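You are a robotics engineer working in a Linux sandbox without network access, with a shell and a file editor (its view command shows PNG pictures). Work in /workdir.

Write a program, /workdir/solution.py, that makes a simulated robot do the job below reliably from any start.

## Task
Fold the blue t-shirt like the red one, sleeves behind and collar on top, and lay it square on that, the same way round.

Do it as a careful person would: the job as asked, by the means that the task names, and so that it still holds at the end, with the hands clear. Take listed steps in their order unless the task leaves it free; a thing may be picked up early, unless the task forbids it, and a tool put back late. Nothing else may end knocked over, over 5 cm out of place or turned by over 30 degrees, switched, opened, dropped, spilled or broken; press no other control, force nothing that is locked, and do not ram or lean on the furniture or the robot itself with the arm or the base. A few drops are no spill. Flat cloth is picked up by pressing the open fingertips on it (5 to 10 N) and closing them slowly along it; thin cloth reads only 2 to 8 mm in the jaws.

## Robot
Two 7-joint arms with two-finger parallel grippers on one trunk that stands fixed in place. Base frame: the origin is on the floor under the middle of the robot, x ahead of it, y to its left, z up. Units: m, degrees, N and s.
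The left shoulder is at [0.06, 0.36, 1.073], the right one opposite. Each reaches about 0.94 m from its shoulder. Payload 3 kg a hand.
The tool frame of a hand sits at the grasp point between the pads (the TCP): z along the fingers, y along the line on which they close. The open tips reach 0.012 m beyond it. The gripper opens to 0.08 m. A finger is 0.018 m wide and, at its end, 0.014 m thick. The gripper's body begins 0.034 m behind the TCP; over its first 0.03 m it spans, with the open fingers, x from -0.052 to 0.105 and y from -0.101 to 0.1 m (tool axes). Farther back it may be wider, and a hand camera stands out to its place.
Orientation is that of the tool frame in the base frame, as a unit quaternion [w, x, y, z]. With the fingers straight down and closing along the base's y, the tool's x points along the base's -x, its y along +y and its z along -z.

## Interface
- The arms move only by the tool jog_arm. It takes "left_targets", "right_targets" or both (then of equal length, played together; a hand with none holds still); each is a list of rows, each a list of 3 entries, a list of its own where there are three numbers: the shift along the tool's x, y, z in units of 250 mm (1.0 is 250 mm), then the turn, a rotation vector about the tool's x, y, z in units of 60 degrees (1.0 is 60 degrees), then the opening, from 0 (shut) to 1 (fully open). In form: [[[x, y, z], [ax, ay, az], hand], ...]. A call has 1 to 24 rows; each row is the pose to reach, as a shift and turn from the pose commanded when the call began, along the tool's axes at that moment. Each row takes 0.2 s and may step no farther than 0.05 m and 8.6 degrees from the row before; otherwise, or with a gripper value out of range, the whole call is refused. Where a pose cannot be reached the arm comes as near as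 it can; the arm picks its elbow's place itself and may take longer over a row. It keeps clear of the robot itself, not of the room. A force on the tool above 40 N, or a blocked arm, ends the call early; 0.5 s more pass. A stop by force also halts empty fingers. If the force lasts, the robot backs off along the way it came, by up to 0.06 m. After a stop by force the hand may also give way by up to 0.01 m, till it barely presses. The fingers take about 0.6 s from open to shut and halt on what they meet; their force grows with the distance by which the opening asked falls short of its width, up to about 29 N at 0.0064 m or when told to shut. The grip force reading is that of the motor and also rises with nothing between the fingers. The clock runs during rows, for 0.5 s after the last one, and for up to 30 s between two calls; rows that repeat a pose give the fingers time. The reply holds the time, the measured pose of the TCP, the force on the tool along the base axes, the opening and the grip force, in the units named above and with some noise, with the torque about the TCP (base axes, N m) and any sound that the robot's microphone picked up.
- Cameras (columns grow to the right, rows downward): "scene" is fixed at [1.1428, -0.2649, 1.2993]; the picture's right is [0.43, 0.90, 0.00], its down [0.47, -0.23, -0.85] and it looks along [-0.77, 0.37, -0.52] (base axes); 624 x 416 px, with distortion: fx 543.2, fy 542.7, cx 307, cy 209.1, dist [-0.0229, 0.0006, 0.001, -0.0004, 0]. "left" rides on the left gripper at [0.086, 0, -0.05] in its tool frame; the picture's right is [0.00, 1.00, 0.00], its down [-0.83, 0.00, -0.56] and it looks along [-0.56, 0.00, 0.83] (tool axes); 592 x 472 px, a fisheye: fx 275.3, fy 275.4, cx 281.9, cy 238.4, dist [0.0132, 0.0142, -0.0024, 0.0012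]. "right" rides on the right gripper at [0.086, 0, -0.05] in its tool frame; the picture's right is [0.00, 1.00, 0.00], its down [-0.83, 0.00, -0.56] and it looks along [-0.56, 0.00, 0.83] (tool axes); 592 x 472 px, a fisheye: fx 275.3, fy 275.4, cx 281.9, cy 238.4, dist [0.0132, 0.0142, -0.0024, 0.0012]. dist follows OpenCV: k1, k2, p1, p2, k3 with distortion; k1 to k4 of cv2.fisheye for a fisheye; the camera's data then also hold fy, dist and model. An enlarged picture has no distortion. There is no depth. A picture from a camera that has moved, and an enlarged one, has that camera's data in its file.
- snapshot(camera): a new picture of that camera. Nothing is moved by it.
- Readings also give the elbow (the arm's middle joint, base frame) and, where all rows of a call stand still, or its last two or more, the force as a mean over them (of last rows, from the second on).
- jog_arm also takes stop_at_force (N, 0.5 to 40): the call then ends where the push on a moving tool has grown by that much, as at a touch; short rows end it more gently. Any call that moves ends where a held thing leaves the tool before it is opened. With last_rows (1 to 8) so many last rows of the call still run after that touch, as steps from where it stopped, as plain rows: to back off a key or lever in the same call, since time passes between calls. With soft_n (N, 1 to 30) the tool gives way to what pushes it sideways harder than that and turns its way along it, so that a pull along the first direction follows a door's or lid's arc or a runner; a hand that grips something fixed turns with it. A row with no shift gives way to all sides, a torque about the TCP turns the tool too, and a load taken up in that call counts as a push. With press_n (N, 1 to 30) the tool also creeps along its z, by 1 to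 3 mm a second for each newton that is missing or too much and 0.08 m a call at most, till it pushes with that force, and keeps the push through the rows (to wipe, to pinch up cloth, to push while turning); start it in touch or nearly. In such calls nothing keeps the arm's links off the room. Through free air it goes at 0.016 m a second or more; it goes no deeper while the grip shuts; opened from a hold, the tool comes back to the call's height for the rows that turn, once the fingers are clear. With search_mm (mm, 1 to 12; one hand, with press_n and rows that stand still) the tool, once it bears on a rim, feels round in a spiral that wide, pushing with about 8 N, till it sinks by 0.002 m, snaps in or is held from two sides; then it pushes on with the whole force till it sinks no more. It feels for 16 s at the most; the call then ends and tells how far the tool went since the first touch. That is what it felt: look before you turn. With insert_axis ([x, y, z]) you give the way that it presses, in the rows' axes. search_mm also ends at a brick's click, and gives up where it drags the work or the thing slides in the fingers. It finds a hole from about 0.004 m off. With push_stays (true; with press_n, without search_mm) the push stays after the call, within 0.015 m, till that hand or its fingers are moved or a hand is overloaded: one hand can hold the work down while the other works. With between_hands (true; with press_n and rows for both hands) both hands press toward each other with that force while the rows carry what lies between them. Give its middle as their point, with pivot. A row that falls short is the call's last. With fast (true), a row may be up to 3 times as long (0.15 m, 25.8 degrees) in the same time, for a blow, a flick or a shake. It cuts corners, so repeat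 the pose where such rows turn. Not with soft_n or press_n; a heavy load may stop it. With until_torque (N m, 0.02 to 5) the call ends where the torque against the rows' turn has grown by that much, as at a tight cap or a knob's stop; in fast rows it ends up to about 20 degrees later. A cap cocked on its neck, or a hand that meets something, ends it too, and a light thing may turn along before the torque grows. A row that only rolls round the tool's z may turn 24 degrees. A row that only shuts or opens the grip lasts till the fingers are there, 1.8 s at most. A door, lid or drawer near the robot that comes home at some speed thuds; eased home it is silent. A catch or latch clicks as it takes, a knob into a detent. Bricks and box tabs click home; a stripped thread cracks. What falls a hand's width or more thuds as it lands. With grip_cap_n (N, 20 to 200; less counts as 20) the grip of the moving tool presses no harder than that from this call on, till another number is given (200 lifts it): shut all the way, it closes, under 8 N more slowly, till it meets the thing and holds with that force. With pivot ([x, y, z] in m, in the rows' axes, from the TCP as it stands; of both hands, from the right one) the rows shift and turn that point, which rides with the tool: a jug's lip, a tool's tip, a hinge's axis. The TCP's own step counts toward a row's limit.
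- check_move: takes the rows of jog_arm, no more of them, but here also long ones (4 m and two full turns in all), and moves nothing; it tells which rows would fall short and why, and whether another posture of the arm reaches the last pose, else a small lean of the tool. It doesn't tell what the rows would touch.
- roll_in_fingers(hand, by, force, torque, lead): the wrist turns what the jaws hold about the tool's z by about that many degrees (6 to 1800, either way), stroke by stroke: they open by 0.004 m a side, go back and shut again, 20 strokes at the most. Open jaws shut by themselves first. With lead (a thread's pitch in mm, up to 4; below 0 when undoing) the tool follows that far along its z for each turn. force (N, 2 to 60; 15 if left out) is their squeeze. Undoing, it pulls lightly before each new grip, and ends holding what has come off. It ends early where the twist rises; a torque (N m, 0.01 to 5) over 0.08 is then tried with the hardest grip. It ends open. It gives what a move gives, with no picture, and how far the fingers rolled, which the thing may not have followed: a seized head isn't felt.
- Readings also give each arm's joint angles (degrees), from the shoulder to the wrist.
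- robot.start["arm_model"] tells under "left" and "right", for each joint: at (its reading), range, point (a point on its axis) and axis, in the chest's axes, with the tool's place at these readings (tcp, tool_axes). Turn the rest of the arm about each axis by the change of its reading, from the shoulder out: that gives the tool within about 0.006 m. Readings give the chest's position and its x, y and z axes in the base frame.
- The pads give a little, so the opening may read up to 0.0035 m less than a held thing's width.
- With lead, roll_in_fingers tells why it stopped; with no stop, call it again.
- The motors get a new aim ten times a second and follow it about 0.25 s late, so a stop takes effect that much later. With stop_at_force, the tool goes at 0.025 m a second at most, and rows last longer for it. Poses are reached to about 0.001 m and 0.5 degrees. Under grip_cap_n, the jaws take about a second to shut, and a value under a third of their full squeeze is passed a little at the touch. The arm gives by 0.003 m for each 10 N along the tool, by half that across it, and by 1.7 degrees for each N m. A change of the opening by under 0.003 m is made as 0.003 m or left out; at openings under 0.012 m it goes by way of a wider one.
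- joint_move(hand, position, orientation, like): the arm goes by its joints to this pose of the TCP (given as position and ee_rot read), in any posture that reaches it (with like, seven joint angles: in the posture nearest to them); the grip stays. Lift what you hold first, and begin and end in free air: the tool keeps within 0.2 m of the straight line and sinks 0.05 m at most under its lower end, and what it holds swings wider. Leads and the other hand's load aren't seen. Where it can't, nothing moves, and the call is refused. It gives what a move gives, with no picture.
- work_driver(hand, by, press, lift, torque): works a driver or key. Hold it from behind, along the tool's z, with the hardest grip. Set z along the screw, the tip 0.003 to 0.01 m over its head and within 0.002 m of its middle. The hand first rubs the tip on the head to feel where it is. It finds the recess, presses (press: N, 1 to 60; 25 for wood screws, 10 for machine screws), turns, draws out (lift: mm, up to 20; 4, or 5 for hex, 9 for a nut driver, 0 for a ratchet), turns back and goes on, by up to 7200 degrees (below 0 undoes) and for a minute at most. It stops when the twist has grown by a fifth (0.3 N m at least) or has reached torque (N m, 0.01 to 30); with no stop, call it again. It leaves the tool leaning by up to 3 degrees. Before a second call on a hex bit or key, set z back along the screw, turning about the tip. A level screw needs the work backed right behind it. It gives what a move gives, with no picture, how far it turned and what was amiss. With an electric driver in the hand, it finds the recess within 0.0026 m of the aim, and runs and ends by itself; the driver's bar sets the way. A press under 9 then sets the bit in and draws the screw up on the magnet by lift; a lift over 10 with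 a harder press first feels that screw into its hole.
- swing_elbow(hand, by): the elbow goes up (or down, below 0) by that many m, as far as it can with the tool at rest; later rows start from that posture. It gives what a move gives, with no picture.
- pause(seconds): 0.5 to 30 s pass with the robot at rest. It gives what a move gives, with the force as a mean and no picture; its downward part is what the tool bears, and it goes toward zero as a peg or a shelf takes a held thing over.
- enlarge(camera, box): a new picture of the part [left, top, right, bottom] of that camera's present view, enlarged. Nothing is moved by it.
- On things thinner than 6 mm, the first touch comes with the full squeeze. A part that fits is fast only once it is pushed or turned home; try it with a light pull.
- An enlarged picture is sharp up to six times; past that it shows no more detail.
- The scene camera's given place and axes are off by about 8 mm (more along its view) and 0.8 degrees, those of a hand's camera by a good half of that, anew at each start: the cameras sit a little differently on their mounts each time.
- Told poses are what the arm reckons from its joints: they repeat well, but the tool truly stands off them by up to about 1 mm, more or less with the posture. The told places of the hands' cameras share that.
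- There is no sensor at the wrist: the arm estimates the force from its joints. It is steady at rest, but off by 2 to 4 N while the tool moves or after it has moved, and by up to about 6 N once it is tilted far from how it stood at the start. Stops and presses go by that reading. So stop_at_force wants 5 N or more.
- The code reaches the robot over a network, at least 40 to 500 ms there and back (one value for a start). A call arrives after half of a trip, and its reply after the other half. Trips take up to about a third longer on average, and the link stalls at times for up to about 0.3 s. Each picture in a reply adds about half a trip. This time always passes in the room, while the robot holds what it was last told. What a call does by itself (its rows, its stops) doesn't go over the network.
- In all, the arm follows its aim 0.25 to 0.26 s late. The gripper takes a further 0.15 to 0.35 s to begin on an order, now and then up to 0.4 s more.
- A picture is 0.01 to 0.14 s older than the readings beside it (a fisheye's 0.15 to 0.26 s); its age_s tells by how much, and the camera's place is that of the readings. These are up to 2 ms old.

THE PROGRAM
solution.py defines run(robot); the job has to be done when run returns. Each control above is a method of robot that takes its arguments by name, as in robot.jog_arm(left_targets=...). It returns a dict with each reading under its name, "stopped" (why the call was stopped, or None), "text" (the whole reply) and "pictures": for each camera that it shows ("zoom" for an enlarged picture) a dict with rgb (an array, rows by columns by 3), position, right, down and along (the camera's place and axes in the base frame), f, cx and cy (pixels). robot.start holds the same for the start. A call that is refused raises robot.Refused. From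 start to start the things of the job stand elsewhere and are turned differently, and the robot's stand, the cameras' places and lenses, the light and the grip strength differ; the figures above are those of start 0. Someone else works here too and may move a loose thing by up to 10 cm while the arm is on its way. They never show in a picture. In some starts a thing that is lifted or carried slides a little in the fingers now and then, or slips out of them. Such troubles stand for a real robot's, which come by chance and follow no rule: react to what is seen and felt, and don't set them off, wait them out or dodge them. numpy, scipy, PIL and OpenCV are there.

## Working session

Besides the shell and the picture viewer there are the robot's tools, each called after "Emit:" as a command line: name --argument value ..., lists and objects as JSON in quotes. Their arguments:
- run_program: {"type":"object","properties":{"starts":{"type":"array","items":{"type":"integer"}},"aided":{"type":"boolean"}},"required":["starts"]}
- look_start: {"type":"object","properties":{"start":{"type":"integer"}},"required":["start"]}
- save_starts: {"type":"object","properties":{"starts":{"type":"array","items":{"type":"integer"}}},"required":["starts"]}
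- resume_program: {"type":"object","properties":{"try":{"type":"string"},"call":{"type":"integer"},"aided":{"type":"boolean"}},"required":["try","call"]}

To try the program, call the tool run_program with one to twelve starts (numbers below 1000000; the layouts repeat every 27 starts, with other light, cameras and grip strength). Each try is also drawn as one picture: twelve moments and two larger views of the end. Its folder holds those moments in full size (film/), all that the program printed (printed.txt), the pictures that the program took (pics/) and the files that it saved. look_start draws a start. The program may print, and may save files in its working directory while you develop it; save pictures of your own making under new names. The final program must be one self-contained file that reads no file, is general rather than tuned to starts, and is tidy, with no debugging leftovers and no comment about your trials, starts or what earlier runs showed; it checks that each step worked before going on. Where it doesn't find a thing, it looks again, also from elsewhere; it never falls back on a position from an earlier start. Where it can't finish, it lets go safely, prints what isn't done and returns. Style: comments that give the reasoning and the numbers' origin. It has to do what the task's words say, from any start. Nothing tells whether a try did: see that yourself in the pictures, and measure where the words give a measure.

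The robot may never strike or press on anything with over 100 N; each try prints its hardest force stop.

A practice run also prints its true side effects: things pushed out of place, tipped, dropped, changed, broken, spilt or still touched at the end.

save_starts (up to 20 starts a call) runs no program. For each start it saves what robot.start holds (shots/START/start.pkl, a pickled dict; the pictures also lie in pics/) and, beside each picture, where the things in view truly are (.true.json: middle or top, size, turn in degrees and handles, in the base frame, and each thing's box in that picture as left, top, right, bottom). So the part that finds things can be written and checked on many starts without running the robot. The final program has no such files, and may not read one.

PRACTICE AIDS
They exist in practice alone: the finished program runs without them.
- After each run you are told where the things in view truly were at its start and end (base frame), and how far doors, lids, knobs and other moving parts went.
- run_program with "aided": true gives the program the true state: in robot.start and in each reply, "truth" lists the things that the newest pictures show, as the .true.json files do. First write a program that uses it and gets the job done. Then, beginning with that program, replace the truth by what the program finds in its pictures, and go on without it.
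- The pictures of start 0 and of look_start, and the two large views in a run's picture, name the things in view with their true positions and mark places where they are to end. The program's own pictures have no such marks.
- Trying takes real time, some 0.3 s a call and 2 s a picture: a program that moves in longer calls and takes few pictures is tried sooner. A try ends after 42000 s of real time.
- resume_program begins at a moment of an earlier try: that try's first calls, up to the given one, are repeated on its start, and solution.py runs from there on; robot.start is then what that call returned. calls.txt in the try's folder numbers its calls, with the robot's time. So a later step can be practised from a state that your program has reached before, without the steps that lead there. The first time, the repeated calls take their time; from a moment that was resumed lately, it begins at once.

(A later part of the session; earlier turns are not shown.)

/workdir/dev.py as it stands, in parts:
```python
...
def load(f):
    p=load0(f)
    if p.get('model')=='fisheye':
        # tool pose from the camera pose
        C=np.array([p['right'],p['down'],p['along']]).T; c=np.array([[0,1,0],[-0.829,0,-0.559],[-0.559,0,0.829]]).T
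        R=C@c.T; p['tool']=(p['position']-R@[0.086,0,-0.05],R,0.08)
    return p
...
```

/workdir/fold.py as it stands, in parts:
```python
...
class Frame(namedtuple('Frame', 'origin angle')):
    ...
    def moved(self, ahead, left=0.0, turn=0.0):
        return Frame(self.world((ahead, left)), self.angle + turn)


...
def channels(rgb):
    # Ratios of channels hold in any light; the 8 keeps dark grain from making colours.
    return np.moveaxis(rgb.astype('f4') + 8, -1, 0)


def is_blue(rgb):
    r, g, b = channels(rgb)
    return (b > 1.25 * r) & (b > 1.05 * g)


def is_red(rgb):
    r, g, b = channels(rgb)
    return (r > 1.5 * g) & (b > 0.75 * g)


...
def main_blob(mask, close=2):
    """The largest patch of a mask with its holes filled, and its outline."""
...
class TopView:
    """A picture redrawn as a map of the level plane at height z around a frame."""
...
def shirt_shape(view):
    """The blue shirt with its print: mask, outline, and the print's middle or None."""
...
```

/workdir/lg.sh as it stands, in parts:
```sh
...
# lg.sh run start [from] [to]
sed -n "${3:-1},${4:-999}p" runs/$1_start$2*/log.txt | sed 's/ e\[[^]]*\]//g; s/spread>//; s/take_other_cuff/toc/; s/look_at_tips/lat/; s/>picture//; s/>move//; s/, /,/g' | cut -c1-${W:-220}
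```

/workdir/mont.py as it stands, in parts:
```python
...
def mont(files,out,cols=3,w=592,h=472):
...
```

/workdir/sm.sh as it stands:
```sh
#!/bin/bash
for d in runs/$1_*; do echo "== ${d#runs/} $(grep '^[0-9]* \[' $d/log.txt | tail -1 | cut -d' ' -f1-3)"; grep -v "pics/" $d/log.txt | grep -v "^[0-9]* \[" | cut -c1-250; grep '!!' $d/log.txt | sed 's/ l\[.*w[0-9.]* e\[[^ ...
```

```bash
cd /workdir && ./sm.sh 023 | cut -c1-220 | head -220
```

```text
== 023_start110 232 [2811] t=381.1
mounts [[-0.9, -2.9, 6.1, -0.4, 0.13, 0.02], [0.0, -1.5, -8.4, -0.16, 0.14, -0.16]]
tips [([-0.008, -0.035, -0.498], 0.499), ([0.058, -0.034, -0.473], 0.478)]
Mishap in the step "g": INJECTED halve.
tips [([-0.016, 0.039, -0.439], 0.441)]
tips [([0.045, -0.042, -0.415], 0.419), ([-0.047, 0.002, -0.235], 0.24)]
tips [([0.07, 0.048, -0.47], 0.478), ([0.025, 0.053, -0.441], 0.445)]
tips [([0.068, -0.035, -0.487], 0.493), ([-0.04, -0.058, -0.449], 0.455)]
tips [([0.073, 0.021, -0.485], 0.491), ([0.015, -0.086, -0.458], 0.466)]
Mishap in the step "g": the spread shirt does not lie flat.
tips [([-0.064, -0.019, -0.514], 0.518), ([0.037, 0.052, -0.491], 0.495)]
Mishap in the step "g": the spread shirt does not lie flat.
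Not done: the blue shirt does not lie neatly folded on the red one.
215 [2665] t=351.5 spread>swing_level>move n24F  !! right hand out of reach, approached as far as the arm can: row 18 (row 18: joint 7 at its end (1 is at the shoulder); short by 0.001 m and 3.0 degrees)
== 023_start111 353 [4294] t=622.8
mounts [[-2.3, 9.0, 9.0, 0.41, 0.16, 0.31], [1.7, -5.9, 8.4, 0.08, -0.15, 0.06]]
tips [([-0.03, 0.005, -0.495], 0.496), ([0.057, -0.04, -0.477], 0.482)]
doubled: 0.224 long, fold 0.050 below the print, collar at [0.154 0.001]
Mishap in the step "g": INJECTED stack.
tips [([0.02, 0.018, -0.233], 0.234), ([-0.005, 0.03, -0.217], 0.219), ([-0.044, 0.033, -0.203], 0.211)]
tips [([0.012, -0.065, -0.488], 0.492)]
tips [([-0.032, -0.054, -0.489], 0.493), ([0.073, 0.015, -0.467], 0.472)]
Mishap in the step "g": the front of the doubled shirt does not show.
tips [([-0.03, 0.066, -0.457], 0.462), ([0.056, 0.016, -0.432], 0.436)]
tips [([-0.015, 0.0, -0.481], 0.481)]
tips [([-0.01, -0.017, -0.482], 0.482)]
tips [([-0.036, 0.006, -0.482], 0.484)]
tips [([-0.034, 0.016, -0.486], 0.487)]
tips [([0.006, 0.015, -0.493], 0.493), ([0.05, -0.014, -0.472], 0.475)]
doubled: 0.226 long, fold 0.052 below the print, collar at [0.154 0.   ]
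Mishap in the step "g": a move fell short by 0.270 (out of reach).
Not done: the blue shirt does not lie neatly folded on the red one.
336 [4043] t=594.9 stack>carry_and_lay>move n20  !! left hand out of reach, approached as far as the arm can: row 11 (row 11: joint 1 at its end (1 is at the shoulder); short by 0.022 m and 0.0 degrees)
339 [4072] t=598.0 stack>carry_and_lay>move>move n12  !! left hand out of reach, approached as far as the arm can: row 2 (row 2: joint 1 at its end (1 is at the shoulder); short by 0.014 m and 0.0 degrees)
342 [4102] t=600.8 stack>carry_and_lay>move>move>move n12  !! left hand out of reach, approached as far as the arm can: row 1 (row 1: joint 1 at its end (1 is at the shoulder); short by 0.004 m and 0.0 degrees)
== 023_start112 294 [4434] t=593.5
mounts [[1.3, 3.5, -1.2, -0.07, 0.2, -0.1], [-5.4, -2.1, 2.6, 0.02, 0.03, -0.21]]
tips [([-0.028, -0.014, -0.499], 0.5), ([0.056, -0.014, -0.48], 0.483)]
Mishap in the step "halve": the left hand has lost the shirt.
tips [([0.003, 0.013, -0.199], 0.199)]
tips []
tips []
tips []
tips [([0.011, 0.006, -0.221], 0.222), ([0.042, 0.007, -0.219], 0.223)]
tips [([-0.066, -0.025, -0.339], 0.346), ([0.016, -0.048, -0.335], 0.339)]
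tips [([-0.026, 0.059, -0.507], 0.511)]
tips [([0.011, 0.058, -0.399], 0.403), ([-0.014, 0.035, -0.387], 0.389)]
Mishap in the step "halve": the spread shirt does not lie flat.
tips [([0.025, -0.073, -0.468], 0.475)]
tips [([-0.053, 0.006, -0.474], 0.477)]
tips [([0.01, -0.057, -0.511], 0.514), ([-0.044, -0.008, -0.494], 0.496)]
Mishap in the step "halve": the spread shirt does not lie flat.
Not done: the blue shirt does not lie neatly folded on the red one.
== 023_start113 304 [3683] t=559.2
mounts [[-1.0, -1.8, 5.9, 0.2, -0.46, -0.17], [-1.9, -0.4, 5.4, 0.11, 0.0, 0.58]]
tips [([0.02, -0.02, -0.507], 0.507), ([0.049, -0.013, -0.48], 0.482)]
Mishap in the step "stack": the front of the doubled shirt does not show.
tips [([0.063, 0.033, -0.458], 0.463), ([0.006, 0.004, -0.429], 0.429)]
tips [([-0.03, 0.04, -0.484], 0.486)]
tips [([-0.022, -0.005, -0.49], 0.49)]
tips [([-0.012, 0.016, -0.49], 0.49)]
tips [([0.016, 0.03, -0.484], 0.485), ([-0.05, -0.082, -0.439], 0.449)]
tips [([0.017, -0.072, -0.491], 0.497)]
tips [([-0.029, -0.061, -0.492], 0.497)]
tips [([0.019, -0.069, -0.492], 0.497)]
tips [([0.041, -0.028, -0.495], 0.498), ([-0.046, 0.043, -0.451], 0.455)]
tips [([-0.019, -0.043, -0.494], 0.496)]
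tips [([-0.05, 0.033, -0.486], 0.49), ([0.095, -0.047, -0.442], 0.455)]
tips [([-0.021, -0.006, -0.488], 0.489), ([0.105, 0.023, -0.442], 0.455)]
Mishap in the step "halve": the spread shirt does not lie flat.
tips [([-0.035, 0.035, -0.507], 0.51), ([0.04, 0.007, -0.482], 0.484)]
Mishap in the step "halve": the spread shirt does not lie flat.
Not done: the blue shirt does not lie neatly folded on the red one.
== 023_start114 350 [4430] t=549.1
mounts [[8.2, -4.3, 14.9, 0.05, 0.03, -0.18], [-0.8, -0.7, -2.1, -0.37, 0.04, -0.1]]
tips [([-0.02, -0.015, -0.499], 0.499), ([0.058, -0.033, -0.473], 0.477)]
doubled: 0.229 long, fold 0.055 below the print, collar at [0.158 0.   ]
Mishap in the step "stack": the right hand has lost the shirt.
tips [([0.028, -0.04, -0.402], 0.405)]
tips [([-0.041, 0.012, -0.476], 0.478)]
tips [([-0.061, -0.007, -0.479], 0.483), ([0.097, -0.051, -0.431], 0.444)]
tips [([-0.046, -0.036, -0.479], 0.483), ([0.107, 0.023, -0.431], 0.444)]
tips [([-0.05, 0.037, -0.477], 0.481), ([0.044, -0.092, -0.433], 0.444)]
tips [([-0.016, 0.063, -0.478], 0.482)]
tips [([-0.017, -0.032, -0.482], 0.484)]
tips [([-0.031, -0.03, -0.48], 0.482)]
tips [([0.011, -0.031, -0.486], 0.487), ([-0.026, 0.03, -0.46], 0.461), ([0.013, -0.118, -0.43], 0.446)]
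Mishap in the step "spread": a move fell short by 0.054 (out of reach).
tips [([0.055, -0.046, -0.396], 0.402), ([0.002, 0.052, -0.349], 0.353)]
tips [([0.032, 0.022, -0.474], 0.476)]
tips [([0.015, -0.071, -0.47], 0.476), ([-0.021, 0.025, -0.43], 0.431)]
tips [([0.034, 0.068, -0.386], 0.394)]
Mishap in the step "spread": a move fell short by 0.075 (out of reach).
Not done: the blue shirt does not lie neatly folded on the red one.
244 [3011] t=369.1 spread>swing_level>move n22  !! left hand out of reach, approached as far as the arm can: row 18 (row 18: joint 1 at its end (1 is at the shoulder); short by 0.006 m and 2.0 degrees)
247 [3045] t=373.1 spread>swing_level>move>move n7  !! left hand out of reach, approached as far as the arm can: row 2 (row 2: joint 1 at its end (1 is at the shoulder); short by 0.008 m and 3.0 degrees)
250 [3071] t=376.0 spread>swing_level>move>move>move n7  !! left hand out of reach, approached as far as the arm can: row 2 (row 2: joint 1 at its end (1 is at the shoulder); short by 0.008 m and 3.0 degrees)
333 [4230] t=520.4 spread>swing_level>move n20  !! left hand out of reach, approached as far as the arm can: row 16 (row 16: joint 1 at its end (1 is at the shoulder); short by 0.016 m and 6.0 degrees)
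336 [4261] t=523.5 spread>swing_level>move>move n8  !! left hand out of reach, approached as far as the arm can: row 2 (row 2: joint 1 at its end (1 is at the shoulder); short by 0.007 m and 3.0 degrees)
339 [4289] t=526.5 spread>swing_level>move>move>move n8  !! left hand out of reach, approached as far as the arm can: row 2 (row 2: joint 1 at its end (1 is at the shoulder); short by 0.008 m and 3.0 degrees)
== 023_start115 275 [2946] t=438.3
mounts [[0.5, -0.6, -4.6, -0.11, 0.18, 0.42], [-4.3, 1.1, 2.5, -0.44, 0.23, 0.2]]
tips [([0.012, 0.009, -0.493], 0.493), ([0.066, -0.03, -0.471], 0.477)]
doubled: 0.232 long, fold 0.060 below the print, collar at [ 0.164 -0.   ]
parcel: edges off by [-0.009 -0.006 -0.002  0.024], size by [0.007 0.029], collar by -0.010, sticks out by 0.010, fills 0.81 of its rectangle
Mishap in the step "check": the parcel is not neat.
tips [([-0.03, -0.022, -0.237], 0.24), ([0.011, 0.019, -0.223], 0.224)]
tips [([-0.005, 0.058, -0.491], 0.494)]
tips [([0.021, 0.036, -0.49], 0.491), ([0.06, 0.039, -0.466], 0.471)]
Mishap in the step "halve": an edge of the shirt is missing.
tips [([0.023, 0.027, -0.496], 0.497)]
tips [([0.038, 0.004, -0.494], 0.495), ([0.082, 0.044, -0.47], 0.479)]
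Mishap in the step "halve": an edge of the shirt is missing.
Not done: the blue shirt does not lie neatly folded on the red one.
85 [723] t=131.2 halve>carry_and_lay>move n24  !! left hand out of reach, approached as far as the arm can: row 23 (row 23: the arm would meet the other arm; short by 0.005 m and 4.0 degrees)
87 [771] t=134.0 halve>move n13  !! left hand out of reach, approached as far as the arm can: row 1 (row 1: the arm would meet the other arm; short by 0.021 m and 1.0 degrees)
117 [1102] t=185.7 stack>carry_and_lay>move n24F  !! right hand out of reach, approached as far as the arm can: row 17 (row 17: the arm would meet the other arm; short by 0.033 m and 7.0 degrees)
120 [1172] t=190.1 stack>carry_and_lay>move>move n12  !! right hand out of reach, approached as far as the arm can: row 5 (row 5: the arm would meet the other arm; short by 0.01 m and 3.0 degrees)
126 [1260] t=195.9 stack>move n9  !! left hand out of reach, approached as far as the arm can: row 1 (row 1: the arm would meet the other arm; short by 0.019 m and 3.0 degrees) !! right hand out of reach, approached as f
220 [2501] t=355.6 spread>take_cuff>find_shirt>look>travel>move n15F  !! left hand out of reach, approached as far as the arm can: row 3 (row 3: the arm is stretched; short by 0.002 m and 9.0 degrees)
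223 [2503] t=358.6 spread>take_cuff>find_shirt>look>travel>move>move n13F  !! left hand out of reach, approached as far as the arm can: row 1 (row 1: the arm is stretched; short by 0.004 m and 14.0 degrees)
== 023_start116 278 [3783] t=531.2
mounts [[0.8, 0.0, -9.9, -0.06, 0.24, -0.28], [1.6, 3.1, -5.4, 0.04, 0.27, 0.01]]
Mishap in the step "spread": INJECTED while hanging.
tips [([-0.031, -0.003, -0.465], 0.466), ([0.062, -0.039, -0.435], 0.441)]
tips [([-0.035, 0.056, -0.482], 0.486), ([0.091, -0.01, -0.429], 0.439)]
tips [([0.018, 0.064, -0.388], 0.394), ([-0.029, 0.025, -0.364], 0.366)]
tips [([0.036, 0.018, -0.375], 0.377)]
tips [([0.042, 0.056, -0.447], 0.453)]
Mishap in the step "halve": the spread shirt does not lie flat.
tips [([-0.011, -0.07, -0.486], 0.491)]
tips [([0.042, -0.064, -0.49], 0.496)]
tips [([-0.055, -0.028, -0.489], 0.493)]
tips [([-0.054, 0.012, -0.492], 0.495), ([-0.004, -0.019, -0.448], 0.449)]
tips [([-0.022, 0.01, -0.493], 0.494), ([0.045, -0.041, -0.464], 0.468)]
doubled: 0.231 long, fold 0.056 below the print, collar at [0.159 0.003]
parcel: edges off by [-0.011  0.005  0.001  0.003], size by [ 0.012 -0.002], collar by -0.005, sticks out by 0.004, fills 0.90 of its rectangle
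The blue shirt lies folded on the red one.
== 023_start117 251 [2874] t=443.3
mounts [[-0.0, 1.3, -0.2, 0.05, 0.07, 0.03], [-1.7, 1.0, -1.3, -0.02, -0.14, -0.07]]
tips [([-0.028, -0.002, -0.494], 0.495), ([0.053, -0.03, -0.472], 0.476)]
Mishap in the step "g": INJECTED wrong side.
tips [([0.055, -0.055, -0.495], 0.501)]
tips [([0.011, -0.071, -0.496], 0.501)]
tips [([0.068, 0.003, -0.499], 0.504)]
tips [([0.046, 0.049, -0.499], 0.503), ([-0.105, 0.019, -0.476], 0.488)]
Mishap in the step "stack": the front of the doubled shirt does not show.
tips [([0.02, 0.067, -0.498], 0.503)]
tips [([0.044, 0.016, -0.442], 0.445)]
tips [([0.001, -0.068, -0.428], 0.434)]
tips [([-0.002, -0.007, -0.513], 0.513)]
tips [([0.08, 0.015, -0.523], 0.529), ([-0.001, -0.0, -0.514], 0.514), ([0.021, -0.016, -0.493], 0.493)]
Mishap in the step "halve": an edge of the shirt is missing.
Not done: the blue shirt does not lie neatly folded on the red one.
== 023_start123 117 [1406] t=199.6
mounts [[0.7, -0.9, 2.7, -0.43, 0.11, 0.27], [0.5, -0.7, 4.8, -0.33, -0.41, -0.0]]
tips [([-0.005, -0.012, -0.507], 0.507), ([0.049, -0.027, -0.48], 0.483)]
doubled: 0.230 long, fold 0.059 below the print, collar at [0.162 0.   ]
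parcel: edges off by [-0.008 -0.002  0.007  0.003], size by [0.014 0.005], collar by -0.003, sticks out by 0.004, fills 0.87 of its rectangle
The blue shirt lies folded on the red one.
== 023_start127 115 [1332] t=193.7
mounts [[2.2, 0.8, 1.1, -0.25, 0.48, -0.33], [-1.8, 1.6, 5.7, -0.29, 0.01, -0.02]]
tips [([-0.021, 0.018, -0.494], 0.495), ([0.071, -0.04, -0.478], 0.484)]
doubled: 0.234 long, fold 0.060 below the print, collar at [ 0.163 -0.008]
parcel: edges off by [-0.014  0.001  0.004  0.002], size by [0.017 0.001], collar by -0.011, sticks out by 0.004, fills 0.89 of its rectangle
The blue shirt lies folded on the red one.
== 023_start130 123 [1438] t=236.3
mounts [[0.1, -0.2, -3.7, 0.06, -0.27, -0.22], [-3.9, -1.6, 2.0, 0.06, 0.16, -0.12]]
tips [([0.018, -0.016, -0.499], 0.5), ([0.051, -0.039, -0.474], 0.479)]
doubled: 0.232 long, fold 0.059 below the print, collar at [ 0.163 -0.003]
parcel: edges off by [-0.005  0.004  0.004  0.   ], size by [ 0.01  -0.004], collar by -0.007, sticks out by 0.001, fills 0.92 of its rectangle
The blue shirt lies folded on the red one.
== 023_start142 143 [1733] t=248.7
mounts [[0.7, 6.5, 0.3, 0.13, 0.06, -0.01], [-0.5, 1.3, 2.1, 0.06, 0.15, 0.44]]
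tips [([-0.028, -0.014, -0.496], 0.497), ([0.084, -0.03, -0.479], 0.487)]
doubled: 0.224 long, fold 0.051 below the print, collar at [0.155 0.   ]
parcel: edges off by [-0.007  0.002 -0.002  0.023], size by [0.006 0.02 ], collar by -0.012, sticks out by 0.005, fills 0.83 of its rectangle
The blue shirt lies folded on the red one.
87 [809] t=139.1 halve>move n13  !! left hand out of reach, approached as far as the arm can: row 1 (row 1: the arm would meet the other arm; short by 0.02 m and 2.0 degrees)
90 [837] t=142.1 halve>move>move n13  !! left hand out of reach, approached as far as the arm can: row 2 (row 2: the arm would meet the other arm; short by 0.02 m and 2.0 degrees)
119 [1242] t=195.8 stack>carry_and_lay>move n24F  !! right hand out of reach, approached as far as the arm can: row 17 (row 17: the arm would meet the other arm; short by 0.032 m and 7.0 degrees)
122 [1323] t=201.0 stack>carry_and_lay>move>move n12  !! right hand out of reach, approached as far as the arm can: row 5 (row 5: the arm would meet the other arm; short by 0.013 m and 5.0 degrees)
```

```bash
cd /workdir && cat tv.py mont.py; grep "pics/" runs/023_start113/log.txt | sed 's/spread>//; s/>picture//; s/, /,/g' | cut -c1-230 | sed -n 14,40p
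```

```text
"""top views of the looks: python3 tv.py run stage"""
from dev import *
import sys
def views(run,stage,half=0.3,step=0.0015):
    ims=[]
    for d in sorted(glob.glob(f'runs/{run}_*')):
        if not os.path.exists(d+'/snaps.pkl'): continue
        L=pickle.load(open(d+'/snaps.pkl','rb')); st=pickle.load(open(d+'/state.pkl','rb')); P=st['planner']
        if stage=='spread': X=[x for x in L if x[1].startswith('halve>look>')]; fr=st['places'][0].moved(-0.1); z=0.733
        else:
            X=[x for x in L if x[1].startswith('stack>look>') or x[1].startswith('inspect')]
            on=lambda x:[t for t in x[2]['truth'] if 'blue' in t['name']][0]['centre'][2]>0.765
            if stage=='half': X=[x for x in X if not on(x)]; fr=st['places'][1].moved(0.1); z=0.738
            else: X=[x for x in X if on(x)]; fr=P.pile.frame; z=0.788; half=0.17; step=0.00085
        for x in X:
            p=load(d+'/'+x[0]); p.pop('tool'); v=F.TopView(p,fr,z,half,step)
            t=[t for t in x[2]['truth'] if 'blue' in t['name']][0]
            ims.append(show(v,[(rect(P.pile._replace(half=np.array([0.1145,0.0945]))),(0,255,255))],[(np.array(c[:2]),(0,255,0)) for c in t['own_corners']+[t['neck']]],f"{d.split('start')[1]} top {t['top_z']} open {t['lies_open']}"))
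    return ims
if __name__=='__main__':
    ims=sum([views(sys.argv[1],s) for s in sys.argv[2:]],[])
    n=4 if len(ims)<=12 else 6; w=400 if n==4 else 320
    mont.mont(ims,'tmp/a.jpg',n,w,w)
import cv2,numpy as np,sys,glob,os
def mont(files,out,cols=3,w=592,h=472):
    ims=[]
    for f in files:
        a=cv2.imread(f) if isinstance(f,str) else f
        s=min(w/a.shape[1],h/a.shape[0]); a=cv2.resize(a,None,fx=s,fy=s,interpolation=cv2.INTER_AREA if s<1 else cv2.INTER_CUBIC)
        c=np.zeros((h,w,3),'u1'); c[:a.shape[0],:a.shape[1]]=a[:h,:w]
        if isinstance(f,str): cv2.putText(c,f.split('/')[1][:12]+' '+os.path.basename(f)[:-4],(4,14),0,0.45,(0,255,255),1)
        ims.append(c)
    while len(ims)%cols: ims.append(ims[0]*0)
    cv2.imwrite(out,np.vstack([np.hstack(ims[i:i+cols]) for i in range(0,len(ims),cols)]),[cv2.IMWRITE_JPEG_QUALITY,90])
if __name__=='__main__':
    cols,w,h=map(int,sys.argv[1:4])
    mont(sys.argv[4:],'tmp/a.jpg',cols,w,h)
   22 pics/025_right.png survey>calibrate [[0.39,-0.421,0.733],[0.452,-0.415,0.732],[0.452,-0.489,0.731],[0.45,-0.296,0.732]] [0.502,-0.404,0.732] 0.22 0.795
   25 pics/028_left.png survey>calibrate [[0.39,-0.421,0.733],[0.452,-0.415,0.732],[0.452,-0.489,0.731],[0.45,-0.296,0.732]] [0.502,-0.404,0.732] 0.22 0.795
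   26 pics/029_right.png survey>calibrate [[0.39,-0.421,0.733],[0.452,-0.415,0.732],[0.452,-0.489,0.731],[0.45,-0.296,0.732]] [0.502,-0.404,0.732] 0.22 0.795
   28 pics/032_left.png survey [[0.39,-0.421,0.733],[0.452,-0.415,0.732],[0.452,-0.489,0.731],[0.45,-0.296,0.732]] [0.502,-0.404,0.732] 0.22 0.795
   29 pics/033_right.png survey [[0.39,-0.421,0.733],[0.452,-0.415,0.732],[0.452,-0.489,0.731],[0.45,-0.296,0.732]] [0.502,-0.404,0.732] 0.22 0.795
   36 pics/043_right.png survey>look [[0.39,-0.421,0.733],[0.452,-0.415,0.732],[0.452,-0.489,0.731],[0.45,-0.296,0.732]] [0.502,-0.404,0.732] 0.22 0.795
   44 pics/054_right.png take_cuff>find_shirt>look [[0.39,-0.421,0.733],[0.452,-0.415,0.732],[0.452,-0.489,0.731],[0.45,-0.296,0.732]] [0.502,-0.404,0.732] 0.22 0.795
   48 pics/059_left.png take_cuff>take [[0.39,-0.421,0.733],[0.452,-0.415,0.732],[0.452,-0.489,0.731],[0.45,-0.296,0.732]] [0.502,-0.404,0.732] 0.22 0.795
   55 pics/069_right.png take_hanging_tip>look_at_tips [[0.495,0.101,1.065],[0.51,0.078,0.908],[0.541,0.094,0.947],[0.484,0.107,1.407]] [0.493,0.164,1.183] 0.13 1.425
   57 pics/071_right.png take_hanging_tip>look_at_tips [[0.494,0.102,1.066],[0.507,0.079,0.909],[0.538,0.093,0.948],[0.484,0.106,1.407]] [0.49,0.165,1.184] 0.13 1.425
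   59 pics/074_right.png take_hanging_tip>look_at_tips [[0.494,0.102,1.065],[0.509,0.08,0.908],[0.541,0.096,0.947],[0.484,0.107,1.407]] [0.492,0.164,1.182] 0.13 1.424
   61 pics/076_right.png take_hanging_tip>look_at_tips [[0.493,0.103,1.065],[0.508,0.081,0.909],[0.538,0.096,0.947],[0.484,0.107,1.407]] [0.49,0.165,1.183] 0.13 1.425
   72 pics/091_right.png halve>look_at_pile>look [[0.355,-0.279,0.731],[0.258,-0.546,0.729],[0.551,-0.647,0.731],[0.623,-0.175,0.733]] [0.497,-0.395,0.732] 0.73 0.76
   75 pics/094_right.png halve>look [[0.355,-0.279,0.731],[0.258,-0.546,0.729],[0.551,-0.647,0.731],[0.623,-0.175,0.733]] [0.497,-0.395,0.732] 0.73 0.76
   80 pics/100_left.png halve>take [[0.355,-0.279,0.731],[0.258,-0.546,0.729],[0.551,-0.647,0.731],[0.623,-0.175,0.733]] [0.497,-0.395,0.732] 0.73 0.76
   81 pics/101_right.png halve>take [[0.355,-0.279,0.731],[0.258,-0.546,0.729],[0.551,-0.647,0.731],[0.623,-0.175,0.733]] [0.497,-0.395,0.732] 0.73 0.76
   93 pics/116_left.png stack>look_at_pile>look [[0.398,-0.31,0.737],[0.707,-0.363,0.732],[0.73,-0.461,0.731],[0.365,-0.298,0.74]] [0.572,-0.301,0.732] 0.53 0.756
   96 pics/120_right.png stack>look [[0.398,-0.31,0.737],[0.707,-0.363,0.732],[0.73,-0.461,0.731],[0.365,-0.298,0.74]] [0.572,-0.301,0.732] 0.53 0.756
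   104 pics/129_right.png take_cuff>find_shirt>look [[0.398,-0.31,0.737],[0.707,-0.363,0.732],[0.73,-0.461,0.731],[0.365,-0.298,0.74]] [0.572,-0.301,0.732] 0.53 0.756
   108 pics/134_right.png take_cuff>take [[0.398,-0.31,0.737],[0.707,-0.363,0.732],[0.73,-0.461,0.731],[0.365,-0.298,0.74]] [0.572,-0.301,0.732] 0.53 0.756
   115 pics/142_left.png take_hanging_tip>look_at_tips [[0.499,-0.102,0.994],[0.554,-0.043,0.961],[0.446,-0.132,1.132],[0.486,-0.127,1.21]] [0.485,-0.104,1.388] 0.11 1.42
   117 pics/144_left.png take_hanging_tip>look_at_tips [[0.499,-0.101,0.994],[0.553,-0.042,0.961],[0.444,-0.132,1.131],[0.486,-0.127,1.209]] [0.485,-0.105,1.388] 0.11 1.419
   119 pics/146_left.png take_hanging_tip>look_at_tips [[0.5,-0.102,0.994],[0.553,-0.042,0.961],[0.446,-0.131,1.131],[0.486,-0.127,1.209]] [0.485,-0.104,1.388] 0.1 1.419
   121 pics/149_left.png take_hanging_tip>look_at_tips [[0.5,-0.103,0.994],[0.555,-0.043,0.961],[0.446,-0.133,1.131],[0.487,-0.128,1.209]] [0.485,-0.105,1.388] 0.11 1.419
   131 pics/160_right.png take_hanging_tip>look_at_tips [[0.435,0.056,1.15],[0.47,0.103,1.444],[0.477,0.044,1.098],[0.462,0.129,0.938]] [0.526,0.055,1.007] 0.12 1.444
   133 pics/162_right.png take_hanging_tip>look_at_tips [[0.435,0.056,1.149],[0.47,0.103,1.443],[0.476,0.043,1.097],[0.462,0.127,0.937]] [0.527,0.057,1.007] 0.12 1.443
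   135 pics/165_right.png take_hanging_tip>look_at_tips [[0.434,0.057,1.149],[0.47,0.103,1.443],[0.476,0.045,1.097],[0.464,0.127,0.936]] [0.527,0.057,1.007] 0.12 1.443
```

View /workdir/runs/023_start113/film.png

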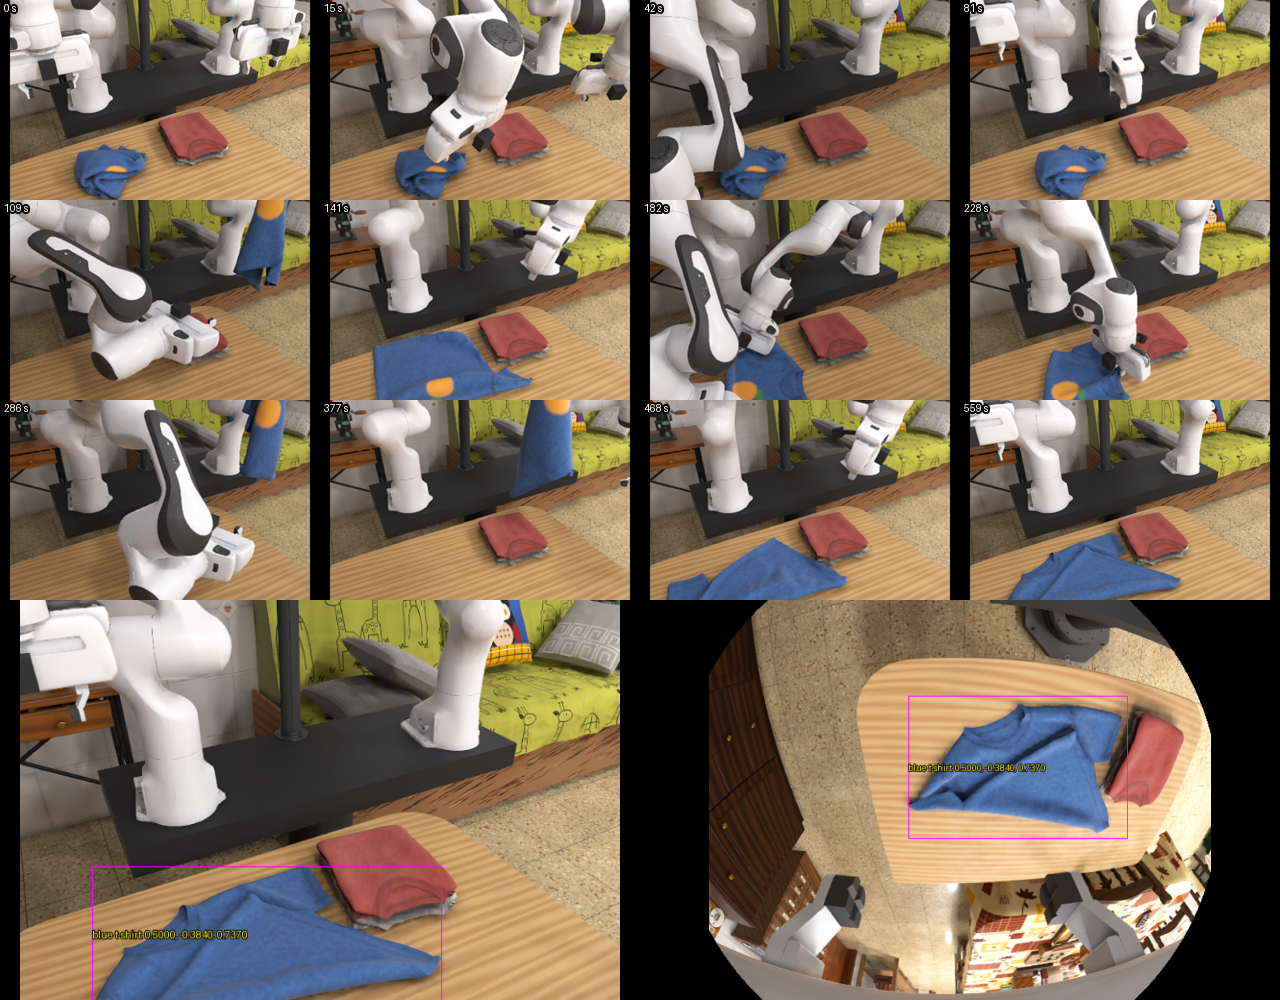

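```bash
cd /workdir && cat dev.py; python3 - <<'E'
from dev import *
d='runs/023_start113'
L=pickle.load(open(d+'/snaps.pkl','rb')); st=pickle.load(open(d+'/state.pkl','rb')); P=st['planner']
print(st['places'],P.table,P.pile)
p=load(d+'/pics/120_right.png'); 
fr=st['places'][1].moved(0.11)
p.pop('tool',None)
v=F.TopView(p,fr,0.738,0.36)
import mont
mont.mont([d+'/pics/094_right.png',d+'/pics/120_right.png',v.rgb[...,::-1].copy()],'tmp/a.jpg',3,592,520)
r,g,b=F.channels(v.rgb)
blue=F.is_blue(v.rgb)
hull = cv2.convexHull(F.main_blob(blue, 4)[1])
within = cv2.fillConvexPoly(np.zeros(blue.shape, 'u1'), hull, 1) > 0
around = v.seen & ~within & ~F.is_red(v.rgb)
print(np.median((b/r)[around]), np.percentile((b/r)[within&(r>1.05*g)],[5,25,50,75]))
print(F.shirt_shape(v)[2])
E
```

```text
import glob, json, pickle, numpy as np, cv2, importlib, os
def build():
    open('/workdir/fold.py','w').write(''.join(open(f).read() for f in sorted(glob.glob('/workdir/src/*.py'))).rstrip()+'\n')
build()
import fold as F
from lib0 import load as load0
import mont
def load(f):
    p=load0(f)
    if p.get('model')=='fisheye':
        # tool pose from the camera pose
        C=np.array([p['right'],p['down'],p['along']]).T; c=np.array([[0,1,0],[-0.829,0,-0.559],[-0.559,0,0.829]]).T
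        R=C@c.T; p['tool']=(p['position']-R@[0.086,0,-0.05],R,0.08)
    return p
def pix(view,xy):
    l=(view.frame.local(xy)-view.local[0,0])/view.step; return np.round(l).astype('i4')
def rect(s): return s.frame.world(np.array([[1,1],[1,-1],[-1,-1],[-1,1]])*s.half)
def show(view,polys=(),pts=(),text=''):
    a=view.rgb[...,::-1].copy()
    for p,c in polys: cv2.polylines(a,[pix(view,p)],True,c,1)
    for p,c in pts: cv2.circle(a,tuple(int(x) for x in pix(view,p)),4,c,1)
    a=np.ascontiguousarray(a.transpose(1,0,2)[::-1,::-1])
    cv2.putText(a,text,(3,14),0,0.45,(255,255,255),3); cv2.putText(a,text,(3,14),0,0.45,(0,0,0),1); return a
def truth(k):
    T={}
    for f in glob.glob(f'/workdir/shots/{k%27}/**/*.true.json',recursive=True):
        for t in json.load(open(f))['things']: T[t['name']]=t
    return T['blue t-shirt'],T['folded red t-shirt']
(Frame(origin=array([ 0.5785, -0.4065]), angle=np.float64(-7.5)), Frame(origin=array([ 0.5035, -0.4965]), angle=np.float64(67.5))) Slab(frame=Frame(origin=array([ 0.555 , -0.3175]), angle=np.float64(0.0)), half=array([0.2765, 0.419 ]), top=np.float64(0.7303999999999999)) Slab(frame=Frame(origin=array([ 0.44206255, -0.12059181]), angle=np.float64(-7.474090014153262)), half=array([0.1136919 , 0.09178429]), top=np.float64(0.767))
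0.55859375 [0.39923954 0.42911878 0.53050211 0.67334741]
None
```

View /workdir/tmp/a.jpg

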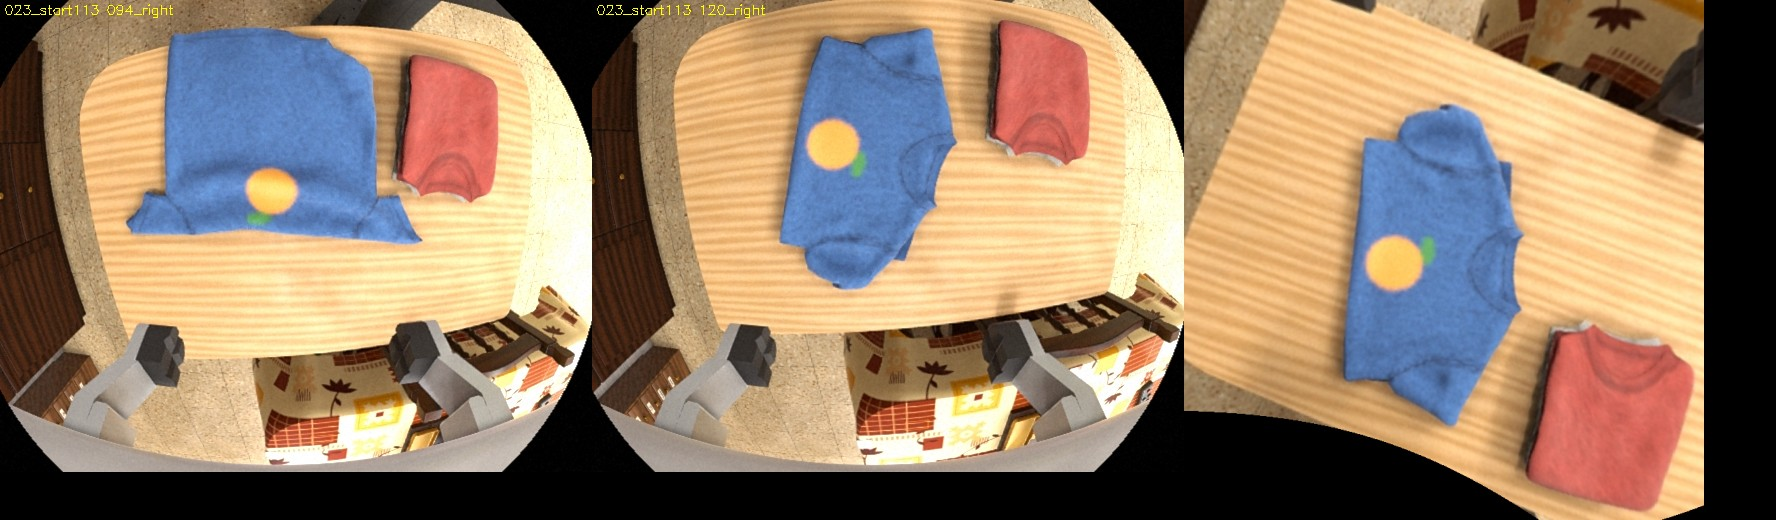

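```bash
cd /workdir && cat > an.py <<'E'
import re,sys,glob,ast,numpy as np
run=sys.argv[1]; ks=sys.argv[2:]
N=['H1','H2','S1','S2','N']
for d in sorted(glob.glob(f'runs/{run}_*')):
    if ks and d.split('start')[1] not in ks: continue
    print('==',d); C=None; pos={}
    lastpic=''
    for l in open(d+'/log.txt'):
        m=re.match(r'\s+\d+ (pics/\S+) (\S+) (\[\[.*\]\]) (\[.*?\]) ',l)
        if m:
            C=np.array(ast.literal_eval(m[3])+[ast.literal_eval(m[4])]); lastpic=m[1][5:-4]; stage=m[2]
            if stage.endswith('find_shirt>look>picture') or stage.startswith(('halve>look>','g>halve>look>')): print('   look',lastpic,stage.split('>')[-3])
            continue
        m=re.match(r'\d+ \[\d+\] t=(\S+) (\S+) n\S+ l(\[.*?\]) F\S+ w(\S+) e\[.*?\] r(\[.*?\]) F\S+ w(\S+)',l)
        if m:
            pos={'L':np.array(ast.literal_eval(m[3])),'R':np.array(ast.literal_eval(m[5]))}; w={'L':float(m[4]),'R':float(m[6])}
            st=m[2]
            if st.endswith('take_hanging_tip>stay') or (st.endswith('take_cuff>take>stay') and min(w.values())<0.02):
                h=min('LR',key=lambda h:pos[h][2]); dd=np.linalg.norm(C-pos[h],axis=1); i=dd.argmin()
                print(f'   t={m[1]} grab {h} {st.split(">")[-2]} w{w[h]} near {N[i]} {dd[i]:.3f}')
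            continue
        if l.startswith('tips'):
            h=max('LR',key=lambda h:pos[h][2]); hook=pos[h]
            T=ast.literal_eval(l[5:]); dd=np.linalg.norm(C-hook,axis=1)
            s=' '.join(f'{N[i]}:{dd[i]:.3f}' for i in range(5))
            t=' '.join(f"{n:.3f}={N[(e:=np.linalg.norm(C-hook-np.array(v),axis=1)).argmin()]}~{e.min():.3f}(r{np.hypot(v[0],v[1]):.2f})" for v,n in T)
            print(f'   {lastpic} hold {h} {s} | {t}')
        elif l.startswith(('Mishap','The blue','Not')): print(l.strip())
E
python3 an.py 023 110 111 112 113
```

```text
== runs/023_start110
   look 050_right find_shirt
   t=72.8 grab L take w0.0041 near S2 0.016
   071_right hold L H1:0.349 H2:0.500 S1:0.467 S2:0.015 N:0.241 | 0.499=H2~0.008(r0.04) 0.478=S1~0.023(r0.07)
   t=91.9 grab R take_hanging_tip w0.0026 near S1 0.033
   look 089_right halve
Mishap in the step "g": INJECTED halve.
   look 117_right find_shirt
   t=166.3 grab R take w0.0033 near S1 0.024
   137_left hold R H1:0.505 H2:0.351 S1:0.023 S2:0.454 N:0.218 | 0.441=S2~0.039(r0.04)
   t=183.9 grab L take_hanging_tip w0.0067 near S2 0.049
   155_right hold L H1:0.078 H2:0.226 S1:0.433 S2:0.049 N:0.219 | 0.419=S1~0.028(r0.06) 0.240=H2~0.022(r0.05)
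   t=207.8 grab R take_hanging_tip w0.0037 near S1 0.049
   173_left hold R H1:0.484 H2:0.309 S1:0.038 S2:0.425 N:0.176 | 0.478=H1~0.009(r0.08) 0.445=S2~0.034(r0.06)
   t=234.2 grab L take_hanging_tip w0.0026 near H1 0.032
   191_right hold L H1:0.027 H2:0.269 S1:0.498 S2:0.325 N:0.424 | 0.493=S1~0.011(r0.08) 0.455=N~0.048(r0.07)
   200_right hold L H1:0.026 H2:0.269 S1:0.498 S2:0.325 N:0.424 | 0.491=S1~0.017(r0.08) 0.466=N~0.068(r0.09)
   t=266.9 grab R take_hanging_tip w0.0033 near N 0.080
   look 216_right halve
Mishap in the step "g": the spread shirt does not lie flat.
   look 225_right find_shirt
   t=316.3 grab R take w0.0052 near S1 0.016
   243_left hold R H1:0.522 H2:0.360 S1:0.008 S2:0.488 N:0.251 | 0.518=H1~0.008(r0.07) 0.495=S2~0.013(r0.06)
   t=343.3 grab L take_hanging_tip w0.0033 near S2 0.033
   look 263_right halve
Mishap in the step "g": the spread shirt does not lie flat.
Not done: the blue shirt does not lie neatly folded on the red one.
== runs/023_start111
   look 056_right find_shirt
   t=87.7 grab L take w0.0043 near S2 0.017
   078_right hold L H1:0.353 H2:0.504 S1:0.472 S2:0.010 N:0.244 | 0.496=H2~0.015(r0.03) 0.482=S1~0.017(r0.07)
   t=107.8 grab R take_hanging_tip w0.0025 near S1 0.028
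   look 096_right halve
Mishap in the step "g": INJECTED stack.
   look 150_left find_shirt
   t=241.5 grab L take w0.0064 near S1 0.035
   173_right hold L H1:0.179 H2:0.188 S1:0.230 S2:0.241 N:0.104 | 0.234=S2~0.018(r0.03) 0.219=S2~0.049(r0.03) 0.211=S1~0.069(r0.06)
   t=260.8 grab R take_hanging_tip w0.0025 near S2 0.037
   191_left hold R H1:0.337 H2:0.496 S1:0.469 S2:0.023 N:0.232 | 0.492=H2~0.008(r0.07)
   201_left hold R H1:0.338 H2:0.494 S1:0.468 S2:0.023 N:0.230 | 0.493=H2~0.006(r0.06) 0.472=S1~0.012(r0.07)
   t=301.8 grab L take_hanging_tip w0.0025 near S1 0.049
   look 217_right halve
Mishap in the step "g": the front of the doubled shirt does not show.
   look 249_right find_shirt
   t=395.7 grab R take w0.0042 near N 0.053
   267_left hold R H1:0.466 H2:0.439 S1:0.200 S2:0.303 N:0.042 | 0.462=H1~0.014(r0.07) 0.436=H2~0.009(r0.06)
   t=414.8 grab L take_hanging_tip w0.0025 near H1 0.027
   284_right hold L H1:0.026 H2:0.278 S1:0.489 S2:0.336 N:0.422 | 0.481=S1~0.033(r0.01)
   294_right hold L H1:0.025 H2:0.278 S1:0.490 S2:0.335 N:0.423 | 0.482=S1~0.027(r0.02)
   303_right hold L H1:0.025 H2:0.277 S1:0.490 S2:0.337 N:0.423 | 0.484=S1~0.024(r0.04)
   313_right hold L H1:0.024 H2:0.275 S1:0.490 S2:0.336 N:0.423 | 0.487=S1~0.008(r0.04)
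   t=477.3 grab R take_hanging_tip w0.0029 near S1 0.025
   330_left hold R H1:0.497 H2:0.336 S1:0.021 S2:0.472 N:0.236 | 0.493=H1~0.007(r0.02) 0.475=S2~0.014(r0.05)
   t=507.5 grab L take_hanging_tip w0.0023 near S2 0.050
   look 345_right halve
Mishap in the step "g": a move fell short by 0.270 (out of reach).
Not done: the blue shirt does not lie neatly folded on the red one.
== runs/023_start112
   look 057_left find_shirt
   t=98.0 grab L take w0.0032 near S2 0.016
   078_right hold L H1:0.353 H2:0.504 S1:0.475 S2:0.015 N:0.248 | 0.500=H2~0.008(r0.03) 0.483=S1~0.018(r0.06)
   t=123.0 grab R take_hanging_tip w0.0026 near S1 0.043
   look 096_right halve
Mishap in the step "halve": the left hand has lost the shirt.
   look 130_left find_shirt
   t=223.8 grab L take w0.0055 near H2 0.096
   149_right hold L H1:0.199 H2:0.083 S1:0.258 S2:0.202 N:0.187 | 0.199=S2~0.011(r0.01)
   t=248.9 grab R take_hanging_tip w0.0055 near S2 0.031
   168_left hold R H1:0.010 H2:0.131 S1:0.062 S2:0.068 N:0.115 | 
   177_left hold R H1:0.009 H2:0.132 S1:0.060 S2:0.069 N:0.113 | 
   187_left hold R H1:0.009 H2:0.136 S1:0.060 S2:0.071 N:0.116 | 
   197_left hold R H1:0.008 H2:0.138 S1:0.059 S2:0.197 N:0.115 | 0.222=S2~0.036(r0.01) 0.223=S2~0.035(r0.04)
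   t=321.3 grab L take_hanging_tip w0.0058 near S2 0.035
   215_right hold L H1:0.289 H2:0.344 S1:0.284 S2:0.015 N:0.115 | 0.346=H2~0.013(r0.07) 0.339=S1~0.057(r0.05)
   t=355.8 grab R take_hanging_tip w0.0029 near H2 0.018
   232_left hold R H1:0.305 H2:0.018 S1:0.330 S2:0.511 N:0.431 | 0.511=S2~0.014(r0.06)
   242_left hold R H1:0.305 H2:0.018 S1:0.329 S2:0.511 N:0.431 | 0.403=N~0.078(r0.06) 0.389=N~0.076(r0.04)
   t=401.0 grab L take_hanging_tip w0.0023 near N 0.083
   look 256_right halve
Mishap in the step "halve": the spread shirt does not lie flat.
   look 265_right find_shirt
   t=463.2 grab L take w0.0043 near N 0.052
   284_right hold L H1:0.430 H2:0.479 S1:0.303 S2:0.197 N:0.041 | 0.475=H2~0.011(r0.08)
   t=488.9 grab R take_hanging_tip w0.0026 near H2 0.030
   301_left hold R H1:0.253 H2:0.030 S1:0.345 S2:0.479 N:0.439 | 0.477=S2~0.010(r0.05)
   t=521.1 grab L take_hanging_tip w0.0023 near S2 0.023
   318_right hold L H1:0.339 H2:0.519 S1:0.490 S2:0.026 N:0.272 | 0.514=H2~0.007(r0.06) 0.496=S1~0.018(r0.04)
   t=560.5 grab R take_hanging_tip w0.0026 near H2 0.043
   look 333_right halve
Mishap in the step "halve": the spread shirt does not lie flat.
Not done: the blue shirt does not lie neatly folded on the red one.
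== runs/023_start113
   look 054_right find_shirt
   t=97.5 grab L take w0.004 near S2 0.018
   076_right hold L H1:0.351 H2:0.508 S1:0.472 S2:0.011 N:0.242 | 0.507=H2~0.001(r0.03) 0.482=S1~0.014(r0.05)
   t=121.6 grab R take_hanging_tip w0.0025 near S1 0.032
   look 094_right halve
Mishap in the step "stack": the front of the doubled shirt does not show.
   look 129_right find_shirt
   t=228.3 grab R take w0.0036 near N 0.052
   149_left hold R H1:0.426 H2:0.468 S1:0.293 S2:0.212 N:0.032 | 0.463=H2~0.027(r0.07) 0.429=H1~0.009(r0.01)
   t=248.2 grab L take_hanging_tip w0.0025 near H2 0.044
   167_right hold L H1:0.281 H2:0.030 S1:0.328 S2:0.486 N:0.418 | 0.486=S2~0.013(r0.05)
   176_right hold L H1:0.281 H2:0.030 S1:0.328 S2:0.486 N:0.417 | 0.490=S2~0.019(r0.02)
   186_right hold L H1:0.280 H2:0.030 S1:0.329 S2:0.486 N:0.418 | 0.490=S2~0.025(r0.02)
   196_right hold L H1:0.280 H2:0.030 S1:0.329 S2:0.486 N:0.418 | 0.485=S2~0.005(r0.03) 0.449=N~0.048(r0.10)
   t=313.3 grab R take_hanging_tip w0.0025 near S2 0.022
   214_left hold R H1:0.354 H2:0.497 S1:0.432 S2:0.034 N:0.182 | 0.497=H2~0.019(r0.07)
   223_left hold R H1:0.354 H2:0.498 S1:0.433 S2:0.034 N:0.183 | 0.497=H2~0.014(r0.07)
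   233_left hold R H1:0.355 H2:0.499 S1:0.435 S2:0.035 N:0.185 | 0.497=H2~0.024(r0.07)
   242_left hold R H1:0.354 H2:0.499 S1:0.434 S2:0.036 N:0.187 | 0.498=H2~0.010(r0.05) 0.455=S1~0.043(r0.06)
   t=382.7 grab L take_hanging_tip w0.0 near H2 0.086
   t=384.6 grab L take_hanging_tip w0.0799 near H2 0.086
   257_left hold R H1:0.353 H2:0.497 S1:0.436 S2:0.035 N:0.188 | 0.496=H2~0.002(r0.05)
   t=402.7 grab L take_hanging_tip w0.0025 near H2 0.023
   275_right hold L H1:0.265 H2:0.015 S1:0.324 S2:0.490 N:0.425 | 0.490=S2~0.013(r0.06) 0.455=N~0.042(r0.11)
   284_right hold L H1:0.267 H2:0.015 S1:0.325 S2:0.491 N:0.425 | 0.489=S2~0.032(r0.02) 0.455=N~0.043(r0.11)
   t=449.9 grab R take_hanging_tip w0.0036 near N 0.113
   look 300_right halve
Mishap in the step "halve": the spread shirt does not lie flat.
   look 308_right find_shirt
   t=503.4 grab R take w0.004 near S2 0.017
   326_left hold R H1:0.349 H2:0.514 S1:0.477 S2:0.009 N:0.242 | 0.510=H2~0.006(r0.05) 0.484=S1~0.007(r0.04)
   t=529.1 grab L take_hanging_tip w0.0025 near S1 0.025
   look 342_right halve
Mishap in the step "halve": the spread shirt does not lie flat.
Not done: the blue shirt does not lie neatly folded on the red one.
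```

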